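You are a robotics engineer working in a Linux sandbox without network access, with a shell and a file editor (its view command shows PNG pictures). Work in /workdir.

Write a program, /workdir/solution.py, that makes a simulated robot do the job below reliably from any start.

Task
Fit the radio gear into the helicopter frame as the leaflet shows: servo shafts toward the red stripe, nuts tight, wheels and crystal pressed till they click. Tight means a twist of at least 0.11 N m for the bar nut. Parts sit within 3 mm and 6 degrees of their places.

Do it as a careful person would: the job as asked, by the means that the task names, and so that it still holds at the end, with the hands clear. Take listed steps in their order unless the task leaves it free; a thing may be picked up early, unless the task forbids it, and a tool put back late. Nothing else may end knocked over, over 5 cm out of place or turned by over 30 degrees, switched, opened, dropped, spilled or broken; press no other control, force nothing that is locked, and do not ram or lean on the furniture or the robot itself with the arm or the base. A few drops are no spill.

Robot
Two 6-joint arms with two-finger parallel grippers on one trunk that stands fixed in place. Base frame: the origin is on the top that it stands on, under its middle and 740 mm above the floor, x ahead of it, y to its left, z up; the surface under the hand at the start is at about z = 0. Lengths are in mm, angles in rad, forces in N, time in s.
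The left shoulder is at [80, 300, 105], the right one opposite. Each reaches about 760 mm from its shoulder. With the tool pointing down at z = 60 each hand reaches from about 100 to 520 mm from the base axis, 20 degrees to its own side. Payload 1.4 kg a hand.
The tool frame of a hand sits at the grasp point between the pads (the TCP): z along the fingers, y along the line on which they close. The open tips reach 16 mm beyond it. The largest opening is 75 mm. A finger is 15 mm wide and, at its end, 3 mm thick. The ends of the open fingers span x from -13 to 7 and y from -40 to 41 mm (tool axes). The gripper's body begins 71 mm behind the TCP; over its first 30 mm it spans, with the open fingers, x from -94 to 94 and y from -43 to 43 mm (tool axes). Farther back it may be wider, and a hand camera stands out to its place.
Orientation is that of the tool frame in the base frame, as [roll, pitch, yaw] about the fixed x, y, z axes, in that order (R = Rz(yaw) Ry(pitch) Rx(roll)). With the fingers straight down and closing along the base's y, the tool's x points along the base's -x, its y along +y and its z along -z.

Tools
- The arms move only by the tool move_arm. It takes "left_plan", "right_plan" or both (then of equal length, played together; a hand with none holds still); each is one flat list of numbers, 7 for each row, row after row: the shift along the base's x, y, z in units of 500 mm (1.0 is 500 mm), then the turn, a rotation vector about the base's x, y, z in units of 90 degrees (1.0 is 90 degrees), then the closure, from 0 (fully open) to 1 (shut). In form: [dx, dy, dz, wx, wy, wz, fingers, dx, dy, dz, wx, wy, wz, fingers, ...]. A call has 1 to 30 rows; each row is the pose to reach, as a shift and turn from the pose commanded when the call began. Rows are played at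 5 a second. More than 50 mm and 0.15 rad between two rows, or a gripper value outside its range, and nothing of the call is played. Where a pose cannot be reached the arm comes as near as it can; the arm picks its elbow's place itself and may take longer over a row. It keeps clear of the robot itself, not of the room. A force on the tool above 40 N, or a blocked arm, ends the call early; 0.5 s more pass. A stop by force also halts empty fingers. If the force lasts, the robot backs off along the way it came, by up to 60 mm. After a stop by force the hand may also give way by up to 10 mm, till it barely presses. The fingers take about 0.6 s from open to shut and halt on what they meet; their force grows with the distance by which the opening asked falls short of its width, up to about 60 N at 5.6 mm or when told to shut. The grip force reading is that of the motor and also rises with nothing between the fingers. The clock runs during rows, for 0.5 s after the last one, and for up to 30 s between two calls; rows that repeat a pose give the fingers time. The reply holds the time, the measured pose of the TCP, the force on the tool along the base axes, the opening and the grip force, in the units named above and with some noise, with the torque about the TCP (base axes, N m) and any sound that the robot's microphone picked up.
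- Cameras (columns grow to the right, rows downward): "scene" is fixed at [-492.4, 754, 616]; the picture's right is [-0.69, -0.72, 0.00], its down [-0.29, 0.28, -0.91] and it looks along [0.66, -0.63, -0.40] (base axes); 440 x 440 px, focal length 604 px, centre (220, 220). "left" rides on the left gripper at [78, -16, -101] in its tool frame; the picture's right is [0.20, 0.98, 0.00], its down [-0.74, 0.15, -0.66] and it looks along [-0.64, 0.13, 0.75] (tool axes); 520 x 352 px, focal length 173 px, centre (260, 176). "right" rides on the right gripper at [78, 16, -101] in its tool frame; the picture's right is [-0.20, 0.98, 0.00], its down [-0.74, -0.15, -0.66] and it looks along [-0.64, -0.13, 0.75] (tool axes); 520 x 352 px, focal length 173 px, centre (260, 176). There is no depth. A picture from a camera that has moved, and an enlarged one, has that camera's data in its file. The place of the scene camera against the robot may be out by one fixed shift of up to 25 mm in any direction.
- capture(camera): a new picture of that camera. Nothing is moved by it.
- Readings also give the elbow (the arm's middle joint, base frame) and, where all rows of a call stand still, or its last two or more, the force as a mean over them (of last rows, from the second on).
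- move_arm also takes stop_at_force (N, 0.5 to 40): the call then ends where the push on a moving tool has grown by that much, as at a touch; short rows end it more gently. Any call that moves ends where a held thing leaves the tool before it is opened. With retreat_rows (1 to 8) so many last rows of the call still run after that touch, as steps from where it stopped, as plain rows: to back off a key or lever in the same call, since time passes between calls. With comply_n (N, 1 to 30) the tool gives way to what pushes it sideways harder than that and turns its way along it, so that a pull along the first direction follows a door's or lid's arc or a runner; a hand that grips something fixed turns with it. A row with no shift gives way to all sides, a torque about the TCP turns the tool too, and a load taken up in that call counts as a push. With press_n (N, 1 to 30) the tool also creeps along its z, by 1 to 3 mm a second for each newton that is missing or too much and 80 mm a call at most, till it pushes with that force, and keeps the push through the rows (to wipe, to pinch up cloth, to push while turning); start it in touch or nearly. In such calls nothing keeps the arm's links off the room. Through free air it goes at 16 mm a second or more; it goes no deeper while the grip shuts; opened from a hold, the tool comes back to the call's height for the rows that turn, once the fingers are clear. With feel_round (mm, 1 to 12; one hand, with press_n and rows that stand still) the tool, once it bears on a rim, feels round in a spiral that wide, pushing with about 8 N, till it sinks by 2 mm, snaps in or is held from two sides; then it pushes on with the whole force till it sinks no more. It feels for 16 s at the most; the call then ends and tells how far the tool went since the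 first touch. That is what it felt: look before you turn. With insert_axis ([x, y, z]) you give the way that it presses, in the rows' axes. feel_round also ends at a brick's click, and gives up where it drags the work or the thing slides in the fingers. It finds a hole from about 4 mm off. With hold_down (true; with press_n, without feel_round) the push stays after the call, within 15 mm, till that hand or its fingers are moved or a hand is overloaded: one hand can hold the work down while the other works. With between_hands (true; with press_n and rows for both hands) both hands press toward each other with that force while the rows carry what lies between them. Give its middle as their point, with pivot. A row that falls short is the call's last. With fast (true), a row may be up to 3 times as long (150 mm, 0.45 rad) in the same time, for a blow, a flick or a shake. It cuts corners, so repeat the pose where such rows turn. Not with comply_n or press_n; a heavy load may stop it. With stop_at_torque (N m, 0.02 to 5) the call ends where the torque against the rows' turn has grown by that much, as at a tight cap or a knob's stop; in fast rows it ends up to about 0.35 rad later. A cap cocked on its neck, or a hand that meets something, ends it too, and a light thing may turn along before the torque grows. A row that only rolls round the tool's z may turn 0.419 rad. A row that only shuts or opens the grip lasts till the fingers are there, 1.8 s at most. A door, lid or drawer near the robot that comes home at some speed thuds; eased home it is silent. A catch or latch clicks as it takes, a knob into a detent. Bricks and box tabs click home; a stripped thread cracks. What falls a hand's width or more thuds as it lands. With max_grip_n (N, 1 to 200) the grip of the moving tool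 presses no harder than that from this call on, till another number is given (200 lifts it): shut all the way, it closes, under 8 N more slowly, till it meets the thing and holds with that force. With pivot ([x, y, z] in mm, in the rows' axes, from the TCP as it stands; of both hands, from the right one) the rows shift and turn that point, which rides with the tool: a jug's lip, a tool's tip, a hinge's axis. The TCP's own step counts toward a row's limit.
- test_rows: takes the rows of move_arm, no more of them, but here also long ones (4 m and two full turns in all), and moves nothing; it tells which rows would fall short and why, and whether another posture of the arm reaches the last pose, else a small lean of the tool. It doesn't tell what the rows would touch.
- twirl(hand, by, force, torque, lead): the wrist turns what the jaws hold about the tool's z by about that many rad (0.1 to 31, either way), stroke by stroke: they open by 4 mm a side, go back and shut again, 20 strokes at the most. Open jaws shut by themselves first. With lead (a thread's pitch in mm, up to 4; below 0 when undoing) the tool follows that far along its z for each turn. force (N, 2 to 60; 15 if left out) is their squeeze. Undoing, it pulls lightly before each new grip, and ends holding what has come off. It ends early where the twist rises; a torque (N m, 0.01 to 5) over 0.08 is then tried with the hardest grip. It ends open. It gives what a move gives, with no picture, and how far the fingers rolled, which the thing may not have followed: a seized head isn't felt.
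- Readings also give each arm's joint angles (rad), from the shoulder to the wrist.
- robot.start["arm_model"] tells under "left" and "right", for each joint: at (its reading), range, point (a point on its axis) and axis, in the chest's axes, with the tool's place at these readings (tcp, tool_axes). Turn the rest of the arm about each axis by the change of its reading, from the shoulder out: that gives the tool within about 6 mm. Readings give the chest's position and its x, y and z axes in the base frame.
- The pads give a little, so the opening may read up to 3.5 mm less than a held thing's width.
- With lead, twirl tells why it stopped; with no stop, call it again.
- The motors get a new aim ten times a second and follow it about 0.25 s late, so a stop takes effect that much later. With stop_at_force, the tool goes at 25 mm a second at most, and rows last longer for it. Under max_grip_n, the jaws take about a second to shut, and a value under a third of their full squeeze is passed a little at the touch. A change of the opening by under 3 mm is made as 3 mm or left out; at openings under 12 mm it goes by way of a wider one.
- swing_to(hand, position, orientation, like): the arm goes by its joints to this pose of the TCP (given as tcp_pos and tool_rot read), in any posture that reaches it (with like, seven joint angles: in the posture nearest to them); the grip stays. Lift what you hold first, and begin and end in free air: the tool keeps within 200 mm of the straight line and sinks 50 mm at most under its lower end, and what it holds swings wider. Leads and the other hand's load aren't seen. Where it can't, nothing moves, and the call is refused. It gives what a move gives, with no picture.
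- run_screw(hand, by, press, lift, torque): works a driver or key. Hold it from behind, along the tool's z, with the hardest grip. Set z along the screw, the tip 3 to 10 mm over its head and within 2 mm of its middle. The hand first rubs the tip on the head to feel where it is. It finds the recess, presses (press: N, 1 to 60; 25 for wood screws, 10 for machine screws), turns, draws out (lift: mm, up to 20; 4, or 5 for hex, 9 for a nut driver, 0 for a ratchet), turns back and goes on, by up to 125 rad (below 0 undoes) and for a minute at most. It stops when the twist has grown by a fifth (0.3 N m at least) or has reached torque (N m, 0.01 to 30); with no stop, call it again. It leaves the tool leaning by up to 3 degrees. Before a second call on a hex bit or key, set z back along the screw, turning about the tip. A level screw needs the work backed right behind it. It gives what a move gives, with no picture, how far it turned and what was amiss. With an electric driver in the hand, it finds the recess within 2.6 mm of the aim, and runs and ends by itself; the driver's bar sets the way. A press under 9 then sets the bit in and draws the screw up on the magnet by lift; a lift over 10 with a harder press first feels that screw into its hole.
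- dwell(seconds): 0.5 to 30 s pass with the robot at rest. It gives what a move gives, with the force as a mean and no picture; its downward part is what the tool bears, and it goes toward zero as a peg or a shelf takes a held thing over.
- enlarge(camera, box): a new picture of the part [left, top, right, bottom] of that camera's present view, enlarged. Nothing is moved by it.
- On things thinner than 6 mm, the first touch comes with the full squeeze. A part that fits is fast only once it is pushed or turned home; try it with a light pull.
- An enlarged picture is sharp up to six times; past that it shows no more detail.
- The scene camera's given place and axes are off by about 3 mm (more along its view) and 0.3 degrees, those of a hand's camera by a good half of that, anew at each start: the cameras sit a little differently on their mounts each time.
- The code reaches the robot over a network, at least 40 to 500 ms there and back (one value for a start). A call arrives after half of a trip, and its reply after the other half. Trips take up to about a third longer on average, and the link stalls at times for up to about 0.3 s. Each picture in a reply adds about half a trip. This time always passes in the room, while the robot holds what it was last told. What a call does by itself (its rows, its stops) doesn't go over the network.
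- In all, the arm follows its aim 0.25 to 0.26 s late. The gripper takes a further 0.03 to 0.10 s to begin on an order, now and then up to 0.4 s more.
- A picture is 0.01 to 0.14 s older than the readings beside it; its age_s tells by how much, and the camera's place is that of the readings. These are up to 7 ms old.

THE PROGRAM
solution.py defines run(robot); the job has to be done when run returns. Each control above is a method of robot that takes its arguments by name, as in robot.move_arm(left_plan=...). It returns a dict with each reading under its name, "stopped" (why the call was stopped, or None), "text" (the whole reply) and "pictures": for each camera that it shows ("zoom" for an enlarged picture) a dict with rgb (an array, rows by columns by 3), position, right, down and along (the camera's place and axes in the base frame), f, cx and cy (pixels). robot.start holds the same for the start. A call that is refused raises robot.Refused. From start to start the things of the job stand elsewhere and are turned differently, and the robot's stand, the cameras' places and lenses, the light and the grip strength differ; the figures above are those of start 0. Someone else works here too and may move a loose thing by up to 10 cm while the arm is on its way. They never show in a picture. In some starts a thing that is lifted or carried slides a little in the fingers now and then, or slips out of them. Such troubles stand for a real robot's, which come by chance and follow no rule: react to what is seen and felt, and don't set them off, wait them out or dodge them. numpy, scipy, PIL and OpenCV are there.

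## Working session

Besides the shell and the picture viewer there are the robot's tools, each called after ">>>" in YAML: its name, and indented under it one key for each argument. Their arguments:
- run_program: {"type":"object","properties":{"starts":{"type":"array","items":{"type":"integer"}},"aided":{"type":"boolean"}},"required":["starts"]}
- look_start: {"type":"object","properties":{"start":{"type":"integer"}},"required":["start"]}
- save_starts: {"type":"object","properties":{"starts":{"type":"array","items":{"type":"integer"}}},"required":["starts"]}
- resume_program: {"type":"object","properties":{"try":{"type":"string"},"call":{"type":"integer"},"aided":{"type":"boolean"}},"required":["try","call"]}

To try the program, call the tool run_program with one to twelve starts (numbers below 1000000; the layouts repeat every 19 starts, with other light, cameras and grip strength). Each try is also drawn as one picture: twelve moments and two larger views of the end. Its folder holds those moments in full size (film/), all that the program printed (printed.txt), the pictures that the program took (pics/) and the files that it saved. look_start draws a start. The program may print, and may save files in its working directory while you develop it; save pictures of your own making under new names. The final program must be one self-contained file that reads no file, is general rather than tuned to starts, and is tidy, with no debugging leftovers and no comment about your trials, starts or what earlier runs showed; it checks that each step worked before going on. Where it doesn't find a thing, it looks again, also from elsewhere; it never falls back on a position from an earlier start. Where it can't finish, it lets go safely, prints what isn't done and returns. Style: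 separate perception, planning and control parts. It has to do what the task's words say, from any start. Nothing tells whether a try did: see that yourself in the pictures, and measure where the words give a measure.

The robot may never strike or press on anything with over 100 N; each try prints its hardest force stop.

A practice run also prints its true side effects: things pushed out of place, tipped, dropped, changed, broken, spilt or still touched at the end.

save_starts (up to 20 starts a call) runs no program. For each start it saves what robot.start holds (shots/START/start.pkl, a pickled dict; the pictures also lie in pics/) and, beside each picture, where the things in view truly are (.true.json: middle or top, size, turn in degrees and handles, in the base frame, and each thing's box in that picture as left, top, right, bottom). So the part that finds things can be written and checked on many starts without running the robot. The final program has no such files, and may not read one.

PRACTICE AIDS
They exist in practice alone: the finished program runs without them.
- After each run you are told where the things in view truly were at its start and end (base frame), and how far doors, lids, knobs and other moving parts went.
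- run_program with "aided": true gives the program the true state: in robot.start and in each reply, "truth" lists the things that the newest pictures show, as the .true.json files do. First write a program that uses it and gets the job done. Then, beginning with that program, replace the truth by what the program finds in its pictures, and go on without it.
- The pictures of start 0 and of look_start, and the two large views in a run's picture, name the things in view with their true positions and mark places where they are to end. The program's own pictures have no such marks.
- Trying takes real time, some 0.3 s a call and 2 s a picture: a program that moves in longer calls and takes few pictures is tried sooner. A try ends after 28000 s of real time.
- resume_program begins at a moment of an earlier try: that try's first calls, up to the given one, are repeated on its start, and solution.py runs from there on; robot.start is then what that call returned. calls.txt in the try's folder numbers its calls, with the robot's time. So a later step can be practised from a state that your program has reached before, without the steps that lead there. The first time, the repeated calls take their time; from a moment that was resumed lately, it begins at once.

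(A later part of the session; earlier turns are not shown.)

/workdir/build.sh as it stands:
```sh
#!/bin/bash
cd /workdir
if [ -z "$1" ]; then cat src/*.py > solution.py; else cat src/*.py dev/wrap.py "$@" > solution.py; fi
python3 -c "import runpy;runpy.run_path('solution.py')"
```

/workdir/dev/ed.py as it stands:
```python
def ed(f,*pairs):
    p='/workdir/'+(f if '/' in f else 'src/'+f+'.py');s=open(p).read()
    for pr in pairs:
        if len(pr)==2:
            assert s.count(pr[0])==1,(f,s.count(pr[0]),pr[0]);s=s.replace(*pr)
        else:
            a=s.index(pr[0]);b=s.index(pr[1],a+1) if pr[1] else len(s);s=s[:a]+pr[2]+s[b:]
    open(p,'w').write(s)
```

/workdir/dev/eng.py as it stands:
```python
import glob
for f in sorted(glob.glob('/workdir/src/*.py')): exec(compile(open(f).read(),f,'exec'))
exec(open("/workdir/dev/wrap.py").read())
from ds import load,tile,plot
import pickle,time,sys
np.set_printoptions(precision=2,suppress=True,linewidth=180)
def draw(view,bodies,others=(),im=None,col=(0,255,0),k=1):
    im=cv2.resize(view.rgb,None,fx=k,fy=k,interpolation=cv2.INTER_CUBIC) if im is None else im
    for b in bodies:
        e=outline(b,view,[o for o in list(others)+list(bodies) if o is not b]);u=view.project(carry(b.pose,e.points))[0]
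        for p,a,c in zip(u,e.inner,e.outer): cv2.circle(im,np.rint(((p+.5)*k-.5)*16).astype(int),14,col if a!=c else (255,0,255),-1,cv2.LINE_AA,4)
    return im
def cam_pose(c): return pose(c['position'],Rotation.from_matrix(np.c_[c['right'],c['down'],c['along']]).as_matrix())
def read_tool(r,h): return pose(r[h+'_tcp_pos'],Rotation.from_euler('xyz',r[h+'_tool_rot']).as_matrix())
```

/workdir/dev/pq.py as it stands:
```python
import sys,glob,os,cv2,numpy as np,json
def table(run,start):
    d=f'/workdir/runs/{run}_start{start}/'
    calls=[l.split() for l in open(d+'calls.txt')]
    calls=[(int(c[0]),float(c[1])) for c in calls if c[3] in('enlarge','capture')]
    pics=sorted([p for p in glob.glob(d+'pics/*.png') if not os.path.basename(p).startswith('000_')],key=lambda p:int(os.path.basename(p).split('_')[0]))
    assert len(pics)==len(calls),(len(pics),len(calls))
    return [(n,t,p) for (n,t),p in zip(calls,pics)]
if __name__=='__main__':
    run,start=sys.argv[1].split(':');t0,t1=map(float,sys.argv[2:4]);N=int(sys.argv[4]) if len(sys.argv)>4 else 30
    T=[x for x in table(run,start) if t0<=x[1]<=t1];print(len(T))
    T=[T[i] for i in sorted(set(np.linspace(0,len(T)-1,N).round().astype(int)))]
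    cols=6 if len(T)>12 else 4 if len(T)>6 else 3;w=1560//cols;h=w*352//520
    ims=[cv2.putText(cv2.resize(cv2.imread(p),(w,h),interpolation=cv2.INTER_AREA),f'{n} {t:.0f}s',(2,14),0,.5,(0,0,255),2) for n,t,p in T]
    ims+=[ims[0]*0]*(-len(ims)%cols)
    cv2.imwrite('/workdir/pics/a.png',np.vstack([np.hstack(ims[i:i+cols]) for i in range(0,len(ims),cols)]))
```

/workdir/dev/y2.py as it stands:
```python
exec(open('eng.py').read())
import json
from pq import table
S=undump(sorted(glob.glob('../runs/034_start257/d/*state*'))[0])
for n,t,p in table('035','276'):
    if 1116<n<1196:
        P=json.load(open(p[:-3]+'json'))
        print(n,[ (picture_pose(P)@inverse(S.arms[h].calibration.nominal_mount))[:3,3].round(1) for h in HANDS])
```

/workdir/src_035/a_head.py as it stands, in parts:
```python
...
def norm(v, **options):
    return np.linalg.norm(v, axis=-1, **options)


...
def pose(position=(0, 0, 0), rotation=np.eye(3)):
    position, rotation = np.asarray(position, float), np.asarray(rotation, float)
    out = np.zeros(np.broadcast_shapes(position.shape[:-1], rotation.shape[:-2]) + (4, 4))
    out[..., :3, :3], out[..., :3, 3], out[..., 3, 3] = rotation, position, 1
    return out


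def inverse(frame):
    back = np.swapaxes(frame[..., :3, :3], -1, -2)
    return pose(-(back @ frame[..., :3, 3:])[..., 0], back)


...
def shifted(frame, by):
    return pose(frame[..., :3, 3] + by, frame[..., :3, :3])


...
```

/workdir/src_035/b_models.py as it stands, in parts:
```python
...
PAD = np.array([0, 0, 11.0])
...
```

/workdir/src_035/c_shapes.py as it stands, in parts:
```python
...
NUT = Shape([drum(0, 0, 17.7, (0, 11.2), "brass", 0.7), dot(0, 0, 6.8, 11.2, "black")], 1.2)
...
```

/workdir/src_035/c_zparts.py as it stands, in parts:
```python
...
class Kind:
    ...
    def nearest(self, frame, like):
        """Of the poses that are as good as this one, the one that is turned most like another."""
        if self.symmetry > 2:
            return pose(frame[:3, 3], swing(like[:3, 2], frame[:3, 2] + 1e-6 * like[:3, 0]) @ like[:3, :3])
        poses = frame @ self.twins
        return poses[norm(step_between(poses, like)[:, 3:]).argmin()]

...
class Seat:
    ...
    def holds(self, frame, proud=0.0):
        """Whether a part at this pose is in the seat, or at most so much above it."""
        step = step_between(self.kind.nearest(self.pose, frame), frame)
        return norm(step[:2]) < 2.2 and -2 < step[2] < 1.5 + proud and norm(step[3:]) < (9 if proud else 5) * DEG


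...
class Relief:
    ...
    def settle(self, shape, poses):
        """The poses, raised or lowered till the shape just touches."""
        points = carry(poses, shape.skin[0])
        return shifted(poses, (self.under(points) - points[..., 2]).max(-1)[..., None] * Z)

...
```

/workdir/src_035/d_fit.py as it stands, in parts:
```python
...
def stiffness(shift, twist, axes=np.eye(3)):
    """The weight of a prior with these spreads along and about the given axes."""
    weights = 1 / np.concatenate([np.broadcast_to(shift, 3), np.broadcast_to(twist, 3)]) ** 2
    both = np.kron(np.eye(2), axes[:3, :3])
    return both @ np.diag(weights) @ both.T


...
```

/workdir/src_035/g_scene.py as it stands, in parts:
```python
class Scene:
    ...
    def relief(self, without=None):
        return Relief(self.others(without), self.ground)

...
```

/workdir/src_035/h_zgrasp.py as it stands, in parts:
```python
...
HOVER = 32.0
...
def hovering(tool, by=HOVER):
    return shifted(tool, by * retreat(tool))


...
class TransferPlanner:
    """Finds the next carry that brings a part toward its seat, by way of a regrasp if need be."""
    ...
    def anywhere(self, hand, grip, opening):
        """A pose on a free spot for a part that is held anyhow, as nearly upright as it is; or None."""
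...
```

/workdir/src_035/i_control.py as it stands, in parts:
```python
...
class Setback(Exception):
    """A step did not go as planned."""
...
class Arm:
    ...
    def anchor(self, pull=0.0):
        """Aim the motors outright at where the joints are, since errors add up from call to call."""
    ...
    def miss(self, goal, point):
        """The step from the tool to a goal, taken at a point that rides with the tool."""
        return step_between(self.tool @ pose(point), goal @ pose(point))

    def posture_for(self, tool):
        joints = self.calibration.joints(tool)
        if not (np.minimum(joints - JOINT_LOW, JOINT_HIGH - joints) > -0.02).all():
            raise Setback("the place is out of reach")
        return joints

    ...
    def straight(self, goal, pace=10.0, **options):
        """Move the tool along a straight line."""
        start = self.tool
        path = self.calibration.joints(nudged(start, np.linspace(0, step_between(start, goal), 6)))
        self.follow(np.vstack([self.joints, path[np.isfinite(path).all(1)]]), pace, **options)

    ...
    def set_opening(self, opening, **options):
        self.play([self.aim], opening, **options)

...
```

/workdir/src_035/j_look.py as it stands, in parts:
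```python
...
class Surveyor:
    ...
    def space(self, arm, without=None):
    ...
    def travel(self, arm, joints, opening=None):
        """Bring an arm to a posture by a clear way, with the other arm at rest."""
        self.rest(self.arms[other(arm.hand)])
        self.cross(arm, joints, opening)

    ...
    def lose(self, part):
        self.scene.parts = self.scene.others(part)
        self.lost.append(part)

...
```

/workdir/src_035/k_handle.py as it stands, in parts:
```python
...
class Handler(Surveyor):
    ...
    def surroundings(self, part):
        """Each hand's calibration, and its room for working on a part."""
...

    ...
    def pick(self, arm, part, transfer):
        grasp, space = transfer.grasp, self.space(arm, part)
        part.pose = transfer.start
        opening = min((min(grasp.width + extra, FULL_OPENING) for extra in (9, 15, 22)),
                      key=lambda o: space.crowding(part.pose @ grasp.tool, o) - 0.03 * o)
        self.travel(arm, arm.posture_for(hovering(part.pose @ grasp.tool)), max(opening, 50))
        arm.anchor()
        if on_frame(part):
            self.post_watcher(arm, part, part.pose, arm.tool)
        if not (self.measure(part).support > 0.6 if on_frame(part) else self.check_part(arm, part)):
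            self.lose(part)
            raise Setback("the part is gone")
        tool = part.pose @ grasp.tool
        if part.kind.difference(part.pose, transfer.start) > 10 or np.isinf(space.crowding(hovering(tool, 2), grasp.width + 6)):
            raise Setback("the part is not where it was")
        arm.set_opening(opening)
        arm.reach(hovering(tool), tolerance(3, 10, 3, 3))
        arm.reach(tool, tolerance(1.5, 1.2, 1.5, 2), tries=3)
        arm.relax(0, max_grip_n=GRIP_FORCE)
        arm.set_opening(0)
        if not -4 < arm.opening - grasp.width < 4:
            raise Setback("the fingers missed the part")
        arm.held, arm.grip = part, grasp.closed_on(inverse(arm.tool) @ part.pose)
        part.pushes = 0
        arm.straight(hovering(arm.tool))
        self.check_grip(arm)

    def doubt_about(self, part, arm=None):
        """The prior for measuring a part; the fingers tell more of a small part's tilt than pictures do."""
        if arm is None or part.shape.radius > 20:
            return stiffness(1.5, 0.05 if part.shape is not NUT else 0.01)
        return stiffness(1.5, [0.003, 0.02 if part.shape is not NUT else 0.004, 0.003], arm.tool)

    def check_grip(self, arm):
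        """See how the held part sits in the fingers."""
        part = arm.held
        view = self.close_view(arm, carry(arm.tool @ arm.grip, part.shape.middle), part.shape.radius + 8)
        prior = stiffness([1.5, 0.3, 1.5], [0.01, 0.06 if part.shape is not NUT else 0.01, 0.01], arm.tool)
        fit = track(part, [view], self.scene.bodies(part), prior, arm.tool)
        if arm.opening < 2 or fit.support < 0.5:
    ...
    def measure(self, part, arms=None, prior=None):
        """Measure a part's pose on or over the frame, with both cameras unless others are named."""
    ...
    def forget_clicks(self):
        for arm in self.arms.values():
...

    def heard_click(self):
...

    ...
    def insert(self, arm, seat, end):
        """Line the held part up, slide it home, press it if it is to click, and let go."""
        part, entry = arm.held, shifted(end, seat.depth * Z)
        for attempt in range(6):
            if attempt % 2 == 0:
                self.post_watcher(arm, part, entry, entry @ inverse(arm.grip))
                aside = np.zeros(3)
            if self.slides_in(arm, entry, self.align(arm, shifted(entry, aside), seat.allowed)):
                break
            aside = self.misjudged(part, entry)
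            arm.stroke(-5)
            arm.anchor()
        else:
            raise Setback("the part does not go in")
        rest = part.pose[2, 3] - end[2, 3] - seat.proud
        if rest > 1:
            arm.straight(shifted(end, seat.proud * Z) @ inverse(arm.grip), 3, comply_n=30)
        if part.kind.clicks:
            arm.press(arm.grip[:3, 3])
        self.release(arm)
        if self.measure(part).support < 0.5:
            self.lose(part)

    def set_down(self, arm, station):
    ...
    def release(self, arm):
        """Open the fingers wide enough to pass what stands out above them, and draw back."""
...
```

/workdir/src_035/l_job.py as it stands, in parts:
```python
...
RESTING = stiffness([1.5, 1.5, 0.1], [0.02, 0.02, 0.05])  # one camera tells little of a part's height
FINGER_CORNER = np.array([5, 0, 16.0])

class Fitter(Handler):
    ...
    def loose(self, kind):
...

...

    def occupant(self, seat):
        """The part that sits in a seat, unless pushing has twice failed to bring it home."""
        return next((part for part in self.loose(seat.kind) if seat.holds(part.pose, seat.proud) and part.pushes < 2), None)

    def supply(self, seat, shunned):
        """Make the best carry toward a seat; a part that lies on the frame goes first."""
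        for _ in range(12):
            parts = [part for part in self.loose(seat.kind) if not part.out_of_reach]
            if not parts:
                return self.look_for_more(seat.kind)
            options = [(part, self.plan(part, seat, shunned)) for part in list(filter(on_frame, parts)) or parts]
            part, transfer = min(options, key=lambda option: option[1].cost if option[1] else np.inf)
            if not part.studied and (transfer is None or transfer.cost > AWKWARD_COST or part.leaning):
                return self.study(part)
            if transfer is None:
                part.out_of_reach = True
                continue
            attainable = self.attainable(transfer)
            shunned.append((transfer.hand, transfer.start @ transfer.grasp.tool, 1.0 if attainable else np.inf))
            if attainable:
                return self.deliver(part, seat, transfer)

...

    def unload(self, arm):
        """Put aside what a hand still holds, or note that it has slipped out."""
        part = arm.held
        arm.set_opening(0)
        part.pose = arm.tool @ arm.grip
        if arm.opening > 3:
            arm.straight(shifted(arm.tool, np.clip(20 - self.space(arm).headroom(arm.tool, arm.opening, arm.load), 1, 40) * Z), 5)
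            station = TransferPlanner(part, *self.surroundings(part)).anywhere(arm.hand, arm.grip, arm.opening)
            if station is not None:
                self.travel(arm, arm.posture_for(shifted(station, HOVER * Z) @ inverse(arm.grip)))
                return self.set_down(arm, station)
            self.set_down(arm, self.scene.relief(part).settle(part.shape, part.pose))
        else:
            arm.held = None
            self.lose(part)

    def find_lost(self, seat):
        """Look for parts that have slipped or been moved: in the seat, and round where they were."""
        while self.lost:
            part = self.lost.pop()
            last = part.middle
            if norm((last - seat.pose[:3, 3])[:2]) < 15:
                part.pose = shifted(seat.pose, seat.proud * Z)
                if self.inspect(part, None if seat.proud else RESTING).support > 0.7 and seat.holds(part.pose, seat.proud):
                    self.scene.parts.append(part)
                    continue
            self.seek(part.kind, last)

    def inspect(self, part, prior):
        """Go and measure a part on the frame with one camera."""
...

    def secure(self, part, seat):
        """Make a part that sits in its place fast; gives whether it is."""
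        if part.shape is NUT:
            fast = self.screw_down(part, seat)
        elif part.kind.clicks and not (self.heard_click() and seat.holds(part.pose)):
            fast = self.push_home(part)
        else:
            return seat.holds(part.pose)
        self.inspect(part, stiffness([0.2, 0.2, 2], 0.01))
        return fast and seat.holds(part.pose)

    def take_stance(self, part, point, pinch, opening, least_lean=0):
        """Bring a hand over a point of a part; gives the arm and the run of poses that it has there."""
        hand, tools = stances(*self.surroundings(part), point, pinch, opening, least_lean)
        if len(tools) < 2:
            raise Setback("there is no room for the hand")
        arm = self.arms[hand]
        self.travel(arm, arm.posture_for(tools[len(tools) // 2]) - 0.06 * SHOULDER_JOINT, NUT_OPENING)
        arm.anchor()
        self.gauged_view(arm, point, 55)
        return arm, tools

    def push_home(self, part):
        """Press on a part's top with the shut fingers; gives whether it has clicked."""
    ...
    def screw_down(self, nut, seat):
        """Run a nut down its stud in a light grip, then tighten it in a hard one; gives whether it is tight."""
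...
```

```bash
cd /workdir && python3 - <<'E'
import sys;sys.path.insert(0,'dev')
from ed import ed
ed('k_handle',('''        part.pushes = 0
        arm.straight(hovering(arm.tool))
        self.check_grip(arm)
''','''        part.pushes = 0
        self.lift(arm, hovering(arm.tool))
        self.forget_clicks()
        self.check_grip(arm)

    def lift(self, arm, goal):
        """Draw the held part up; one that does not come is let go, lest the frame be dragged along."""
        part, height = arm.held, arm.miss(goal, PAD)[2]
        arm.straight(goal)
        if arm.miss(goal, PAD)[2] > 8:
            arm.anchor()
        if arm.miss(goal, PAD)[2] > max(height - 8, 12):
            self.release(arm)
            self.lose(part)
            raise Setback("the part is stuck")
'''),('''        if self.measure(part).support < 0.5:
            self.lose(part)
''','''        if not self.heard_click() and self.measure(part).support < 0.5:
            self.lose(part)
'''))
ed('l_job',('    def occupant(','    def supply(','''    def occupant(self, seat):
        """The part that has clicked into a seat, or that is seen in it and has not been pushed twice in vain."""
        def sits(part):
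            if part.kind.clicks and self.heard_click():
                return norm(part.pose[:3, 3] - seat.pose[:3, 3]) < 15
            return seat.holds(part.pose, seat.proud) and part.pushes < 2

        return next(filter(sits, self.loose(seat.kind)), None)

'''),
('    def unload(','    def find_lost(','''    def unload(self, arm):
        """Put aside what a hand still holds, unless it has clicked home or slipped out."""
        part = arm.held
        arm.set_opening(0)
        part.pose = arm.tool @ arm.grip
        if self.heard_click():
            return self.release(arm)
        if arm.opening < 3:
            arm.held = None
            return self.lose(part)
        headroom = self.space(arm).headroom(arm.tool, arm.opening, arm.load)
        self.lift(arm, shifted(arm.tool, np.clip(20 - headroom, 1, 40) * Z))
        station = TransferPlanner(part, *self.surroundings(part)).anywhere(arm.hand, arm.grip, arm.opening)
        if station is None:
            station = self.scene.relief(part).settle(part.shape, part.pose)
        else:
            self.travel(arm, arm.posture_for(shifted(station, HOVER * Z) @ inverse(arm.grip)))
        self.set_down(arm, station)

'''),
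('    def secure(','    def take_stance(','''    def secure(self, part, seat):
        """Make a part that sits in its place fast; gives whether it is."""
        if part.shape is NUT:
            tight = self.screw_down(part, seat)
            self.inspect(part, UPRIGHT)
            return tight and seat.holds(part.pose)
        if part.kind.clicks:
            if not (self.heard_click() or self.push_home(part)):
                self.inspect(part, UPRIGHT)
                return False
            part.pose = part.kind.nearest(seat.pose, part.pose)
        return seat.holds(part.pose)

'''),
('FINGER_CORNER =','UPRIGHT = stiffness([0.2, 0.2, 2], 0.01)\nFINGER_CORNER ='))
E
grep -n "UPRIGHT" src/*.py | head; ./build.sh; python3 dev/pq.py 035:269 200 3741 60
```

```text
src/l_job.py:10:UPRIGHT = stiffness([0.2, 0.2, 2], 0.01)
src/l_job.py:176:            self.inspect(part, UPRIGHT)
src/l_job.py:180:                self.inspect(part, UPRIGHT)
347
```

View /workdir/pics/a.png

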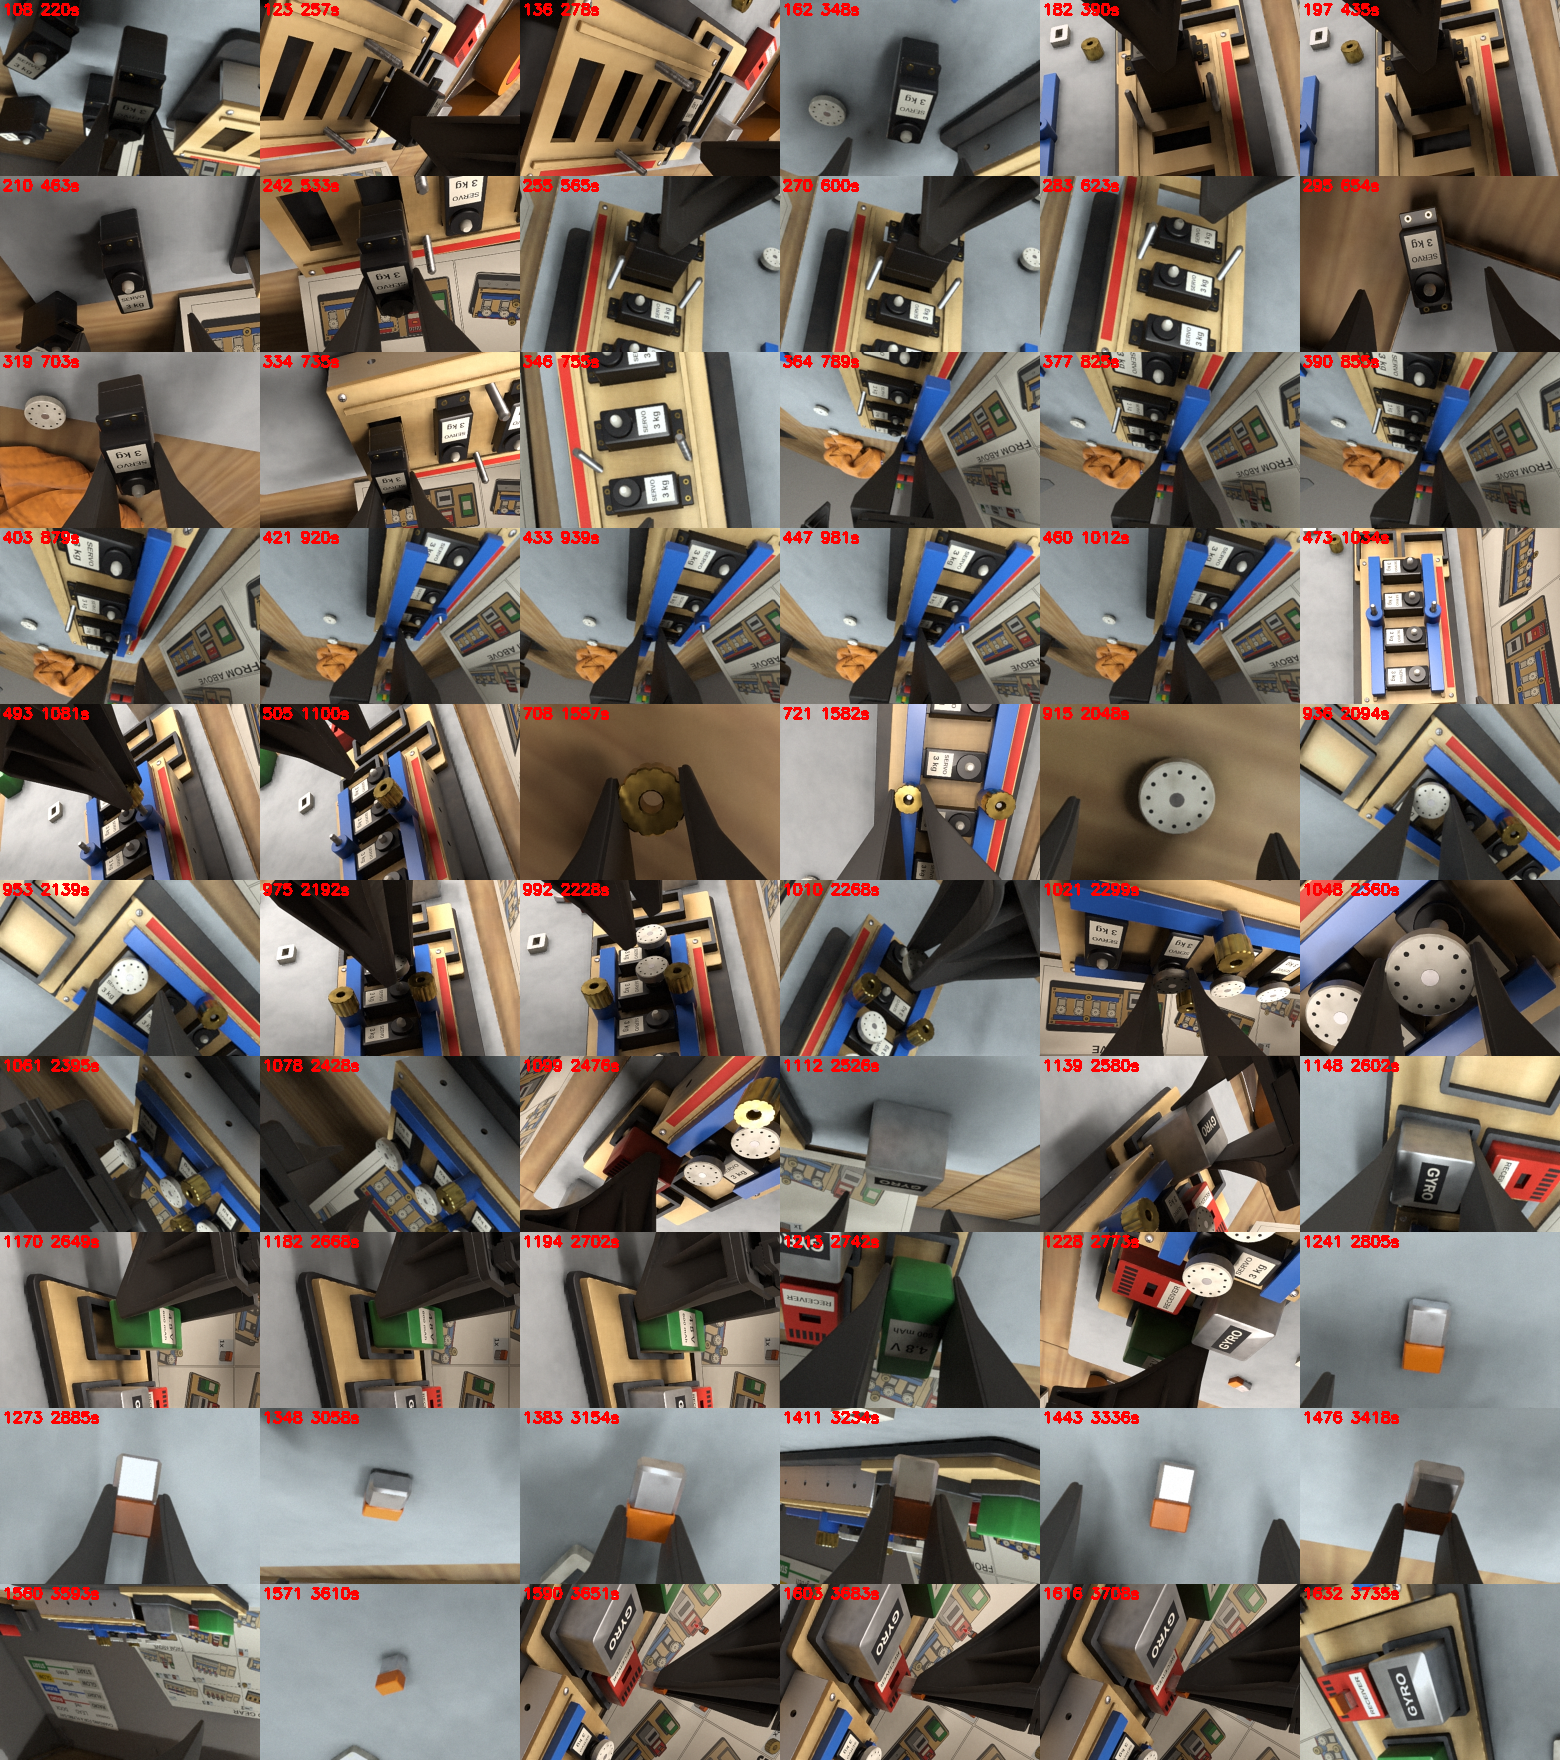

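```bash
cd /workdir && python3 dev/pq.py 035:269 2800 3625 36; awk '$1>=1241 && $1<=1572 {printf "%s", ($4=="enlarge"? " ["$1"] " : substr($4,1,1) int($2-t+.5)); t=$2}' runs/035_start269/calls.txt; echo; cd dev; sed -i "s/table('035','276')/table('035','269')/; s/1116<n<1196/1240<n<1575/; s/print(n,.*/T=picture_pose(P)@inverse(S.arms['left'].calibration.nominal_mount);q=joints_for('left',T,stretch=True);print(n,T[:3,3].round(),T[:3,2].round(2),T[:3,0].round(2),q,self_room('left',q).round())/" y2.py; python3 y2.py
```

```text
50
 [1241] m2m4m4s1m4m2m1m2 [1250] m5s1 [1253] m4m2m2m2m1 [1259] m14s1 [1262] m2m4m4s1m4s1m4m1m1m2 [1273] m5m1s1 [1277] s3s1m1m2m3s1m3s1m3s1m3s1s1m1m2m3s1m3s1m3s1m3s1s1m1m2m3s1m3s1m3s1m3s1s1m1m3m4s1m4s1m4m2m1m2m1 [1324] m2m3m15s1 [1329] m2m4s1m4s1m4m2m1m2 [1339] m15s1 [1342] m4m2m2m2m2 [1348] m15s1 [1351] m2m4s1m4s1m4m2m1m2 [1361] m6s1 [1364] m4m2m2m2m2 [1370] m14s1 [1373] m2m4s1m4s1m4m2m1m3 [1383] m7s1 [1386] m13s1 [1389] m4m2m2m3m2 [1395] m14s1 [1398] m2m4s1m4s1m4m2m1m2 [1408] m7s1 [1411] m5m2m2m3m2 [1417] m15s1 [1420] m2m4m4s1m4s1m4m2m1m2 [1431] m17s1 [1434] m4m2m2m2m2 [1440] m15s1 [1443] m2m4s1m4s1m4m2m1m2 [1453] m6s1 [1456] m4m2m2m2m2 [1462] m14s1 [1465] m2m4s1m4m2m1m2 [1473] m7s1 [1476] m4m2m2m2m2 [1482] m14s1 [1485] m2m4s1m4s1m4m2m1m2 [1495] m5m1s1s1m1m3m3s1m3s1m3s1m3s1s1m1m2m3s1m3s1m3s1m3s1s1m1m2m4s1m3s1m3s1m3s1s1m1m2m4s1m3s1m5s1m4m2m1m2m1 [1546] m2m2m2m1m2 [1552] s2s1m1m2m2m2m1 [1560]  [1561] m2m3 [1564]  [1565]  [1566] m4s1m3 [1570]  [1571]  [1572] 
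1241 [337. 279.  59.] [ 0.06 -0.02 -1.  ] [-0.92  0.39 -0.07] [-0.11  0.15  1.91  1.01  0.02  0.29] 87.0
1250 [341. 275.  60.] [ 0.06 -0.02 -1.  ] [-0.94  0.33 -0.06] [-0.11  0.17  1.89  1.02  0.02  0.22] 88.0
1253 [288. 280.  61.] [ 0.03  0.02 -1.  ] [ 0.02 -1.   -0.02] [ 0.09 -0.16  2.23  1.05 -0.02 -1.5 ] 74.0
1259 [288. 279.  60.] [-0.01 -0.   -1.  ] [ 0.01 -1.    0.  ] [ 0.1  -0.12  2.2   1.07  0.   -1.48] 75.0
1262 [284. 286.  59.] [ 0.02 -0.6  -0.8 ] [-0.01 -0.8   0.6 ] [ 0.5   0.16  2.2   1.12  0.57 -0.97] 75.0
1273 [283. 282.  61.] [-0.   -0.61 -0.79] [-0.01 -0.79  0.61] [ 0.49  0.17  2.19  1.14  0.57 -0.97] 76.0
1277 [252. 280. 139.] [ 0.58 -0.52 -0.63] [-0.78 -0.14 -0.61] [ 0.51 -0.61  2.36  1.01  0.83  0.39] -17.0
1324 [273. 302.  64.] [ 0.59 -0.51 -0.63] [-0.77 -0.13 -0.62] [ 0.56 -0.43  2.56  0.66  0.84  0.47] -6.0
1329 [302. 280.  56.] [-0.34 -0.29 -0.89] [-0.7  -0.56  0.45] [ 0.16  0.42  1.76  1.36  0.24 -0.47] 84.0
1339 [300. 280.  61.] [-0.36 -0.3  -0.89] [-0.69 -0.56  0.46] [ 0.16  0.43  1.75  1.39  0.24 -0.47] 81.0
1342 [283. 255.  67.] [ 0.36  0.54 -0.76] [-0.37 -0.67 -0.64] [-0.53 -0.23  2.31  1.01 -0.7  -1.56] 68.0
1348 [278. 257.  63.] [ 0.35  0.61 -0.71] [-0.36 -0.61 -0.71] [-0.59 -0.16  2.29  1.08 -0.78 -1.66] 69.0
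1351 [292. 287.  60.] [-0.18 -0.33 -0.93] [-0.47 -0.8   0.38] [ 0.27  0.23  1.97  1.22  0.28 -0.73] 86.0
1361 [292. 285.  60.] [-0.19 -0.33 -0.92] [-0.49 -0.79  0.38] [ 0.26  0.23  1.96  1.23  0.28 -0.72] 86.0
1364 [282. 282.  67.] [ 0.4  -0.68 -0.61] [-0.29  0.54 -0.79] [ 0.4  -0.35  2.47  0.85  0.9   1.38] 53.0
1370 [284. 281.  65.] [ 0.4  -0.71 -0.58] [-0.3   0.5  -0.81] [ 0.42 -0.31  2.46  0.86  0.94  1.4 ] 54.0
1373 [301. 245.  60.] [ 0.04 -0.05 -1.  ] [-0.52  0.85 -0.07] [-0.32  0.01  2.07  1.01  0.04  0.71] 83.0
1383 [299. 248.  60.] [ 0.03 -0.05 -1.  ] [-0.52  0.85 -0.06] [-0.31  0.01  2.07  1.02  0.04  0.71] 83.0
1386 [290. 279.  62.] [ 0.03  0.   -1.  ] [ 0.01 -1.   -0.  ] [ 0.1  -0.15  2.22  1.05 -0.   -1.48] 74.0
1389 [291. 278.  64.] [ 0.02 -0.03 -1.  ] [ 0.01 -1.    0.03] [ 0.12 -0.14  2.21  1.05  0.04 -1.46] 75.0
1395 [290. 278.  63.] [-0.02 -0.05 -1.  ] [ 0.   -1.    0.05] [ 0.13 -0.1   2.18  1.09  0.05 -1.45] 77.0
1398 [285. 281.  59.] [ 0.01 -0.6  -0.8 ] [ 0.  -0.8  0.6] [ 0.48  0.15  2.21  1.11  0.57 -1.  ] 75.0
1408 [283. 281.  60.] [-0.01 -0.62 -0.79] [-0.02 -0.79  0.62] [ 0.48  0.17  2.19  1.14  0.57 -0.96] 76.0
1411 [281. 285.  65.] [ 0.41 -0.69 -0.6 ] [-0.29  0.52 -0.8 ] [ 0.43 -0.33  2.47  0.87  0.92  1.42] 53.0
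1417 [285. 278.  71.] [ 0.26 -0.51 -0.82] [-0.4   0.71 -0.58] [ 0.16 -0.31  2.33  0.91  0.58  1.16] 66.0
1420 [293. 246.  57.] [-0.2   0.39 -0.9 ] [-0.44  0.78  0.44] [-0.49  0.38  1.81  1.33 -0.25  0.53] 88.0
1431 [291. 250.  59.] [-0.21  0.39 -0.9 ] [-0.44  0.78  0.44] [-0.48  0.37  1.82  1.34 -0.25  0.53] 87.0
1434 [283. 255.  65.] [ 0.37  0.58 -0.73] [-0.34 -0.64 -0.69] [-0.57 -0.2   2.31  1.04 -0.76 -1.64] 68.0
1440 [280. 255.  64.] [ 0.38  0.64 -0.67] [-0.34 -0.58 -0.74] [-0.63 -0.14  2.3   1.09 -0.83 -1.72] 69.0
1443 [297. 286.  59.] [-0.18 -0.33 -0.93] [-0.47 -0.8   0.37] [ 0.26  0.24  1.96  1.22  0.28 -0.75] 86.0
1453 [295. 286.  60.] [-0.19 -0.33 -0.92] [-0.48 -0.79  0.38] [ 0.26  0.24  1.95  1.23  0.28 -0.73] 87.0
1456 [282. 282.  66.] [ 0.39 -0.66 -0.64] [-0.31  0.56 -0.77] [ 0.38 -0.35  2.46  0.85  0.86  1.34] 54.0
1462 [282. 282.  66.] [ 0.39 -0.72 -0.57] [-0.32  0.47 -0.82] [ 0.45 -0.27  2.45  0.9   0.97  1.42] 55.0
1465 [300. 250.  63.] [ 0.18 -0.27 -0.95] [-0.47  0.82 -0.32] [-0.18 -0.18  2.22  0.87  0.24  0.84] 74.0
1473 [297. 249.  63.] [ 0.17 -0.27 -0.95] [-0.49  0.81 -0.32] [-0.18 -0.18  2.23  0.88  0.24  0.82] 74.0
1476 [289. 274.  62.] [ 0.03  0.36 -0.93] [ 0.02 -0.93 -0.36] [-0.2  -0.13  2.18  1.14 -0.37 -1.8 ] 77.0
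1482 [286. 273.  62.] [-0.01  0.38 -0.93] [ 0.   -0.93 -0.38] [-0.21 -0.09  2.15  1.18 -0.38 -1.81] 78.0
1485 [286. 281.  61.] [ 0.02 -0.38 -0.92] [ 0.   -0.92  0.38] [ 0.36 -0.02  2.23  1.06  0.37 -1.19] 74.0
1495 [285. 280.  61.] [ 0.01 -0.39 -0.92] [ 0.   -0.92  0.39] [ 0.36 -0.01  2.22  1.07  0.38 -1.18] 74.0
1546 [270. 298.  65.] [ 0.75 -0.39 -0.53] [-0.6  -0.08 -0.8 ] [ 0.54 -0.78  2.78  0.44  0.81  0.36] -18.0
1552 [260. 286. 125.] [ 0.93 -0.31 -0.18] [-0.13  0.18 -0.98] [ 0.53 -1.52  2.93  0.44  0.83  0.33] -11.0
1560 [261. 293. 139.] [ 0.95 -0.28 -0.15] [-0.1   0.18 -0.98] [ 0.59 -1.52  2.9   0.43  0.86  0.33] -9.0
1561 [261. 293. 139.] [ 0.95 -0.28 -0.15] [-0.1   0.18 -0.98] [ 0.59 -1.52  2.9   0.43  0.86  0.33] -9.0
1564 [381. 301.  74.] [ 0.47 -0.2  -0.86] [-0.71  0.49 -0.5 ] [ 0.05 -0.09  2.16  0.59  0.23  0.57] 78.0
1565 [381. 300.  74.] [ 0.47 -0.2  -0.86] [-0.71  0.49 -0.5 ] [ 0.05 -0.09  2.16  0.59  0.23  0.57] 78.0
1566 [381. 300.  74.] [ 0.47 -0.2  -0.86] [-0.71  0.49 -0.5 ] [ 0.05 -0.09  2.16  0.59  0.23  0.57] 78.0
1570 [278. 411. 185.] [ 0.35 -0.04 -0.94] [-0.69  0.67 -0.29] [ 0.44 -0.3   1.84  1.28  0.19  1.14] 88.0
1571 [278. 411. 186.] [ 0.35 -0.04 -0.93] [-0.69  0.67 -0.29] [ 0.44 -0.3   1.84  1.28  0.19  1.14] 88.0
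1572 [278. 411. 186.] [ 0.35 -0.04 -0.93] [-0.69  0.67 -0.29] [ 0.44 -0.3   1.84  1.28  0.18  1.14] 88.0
```

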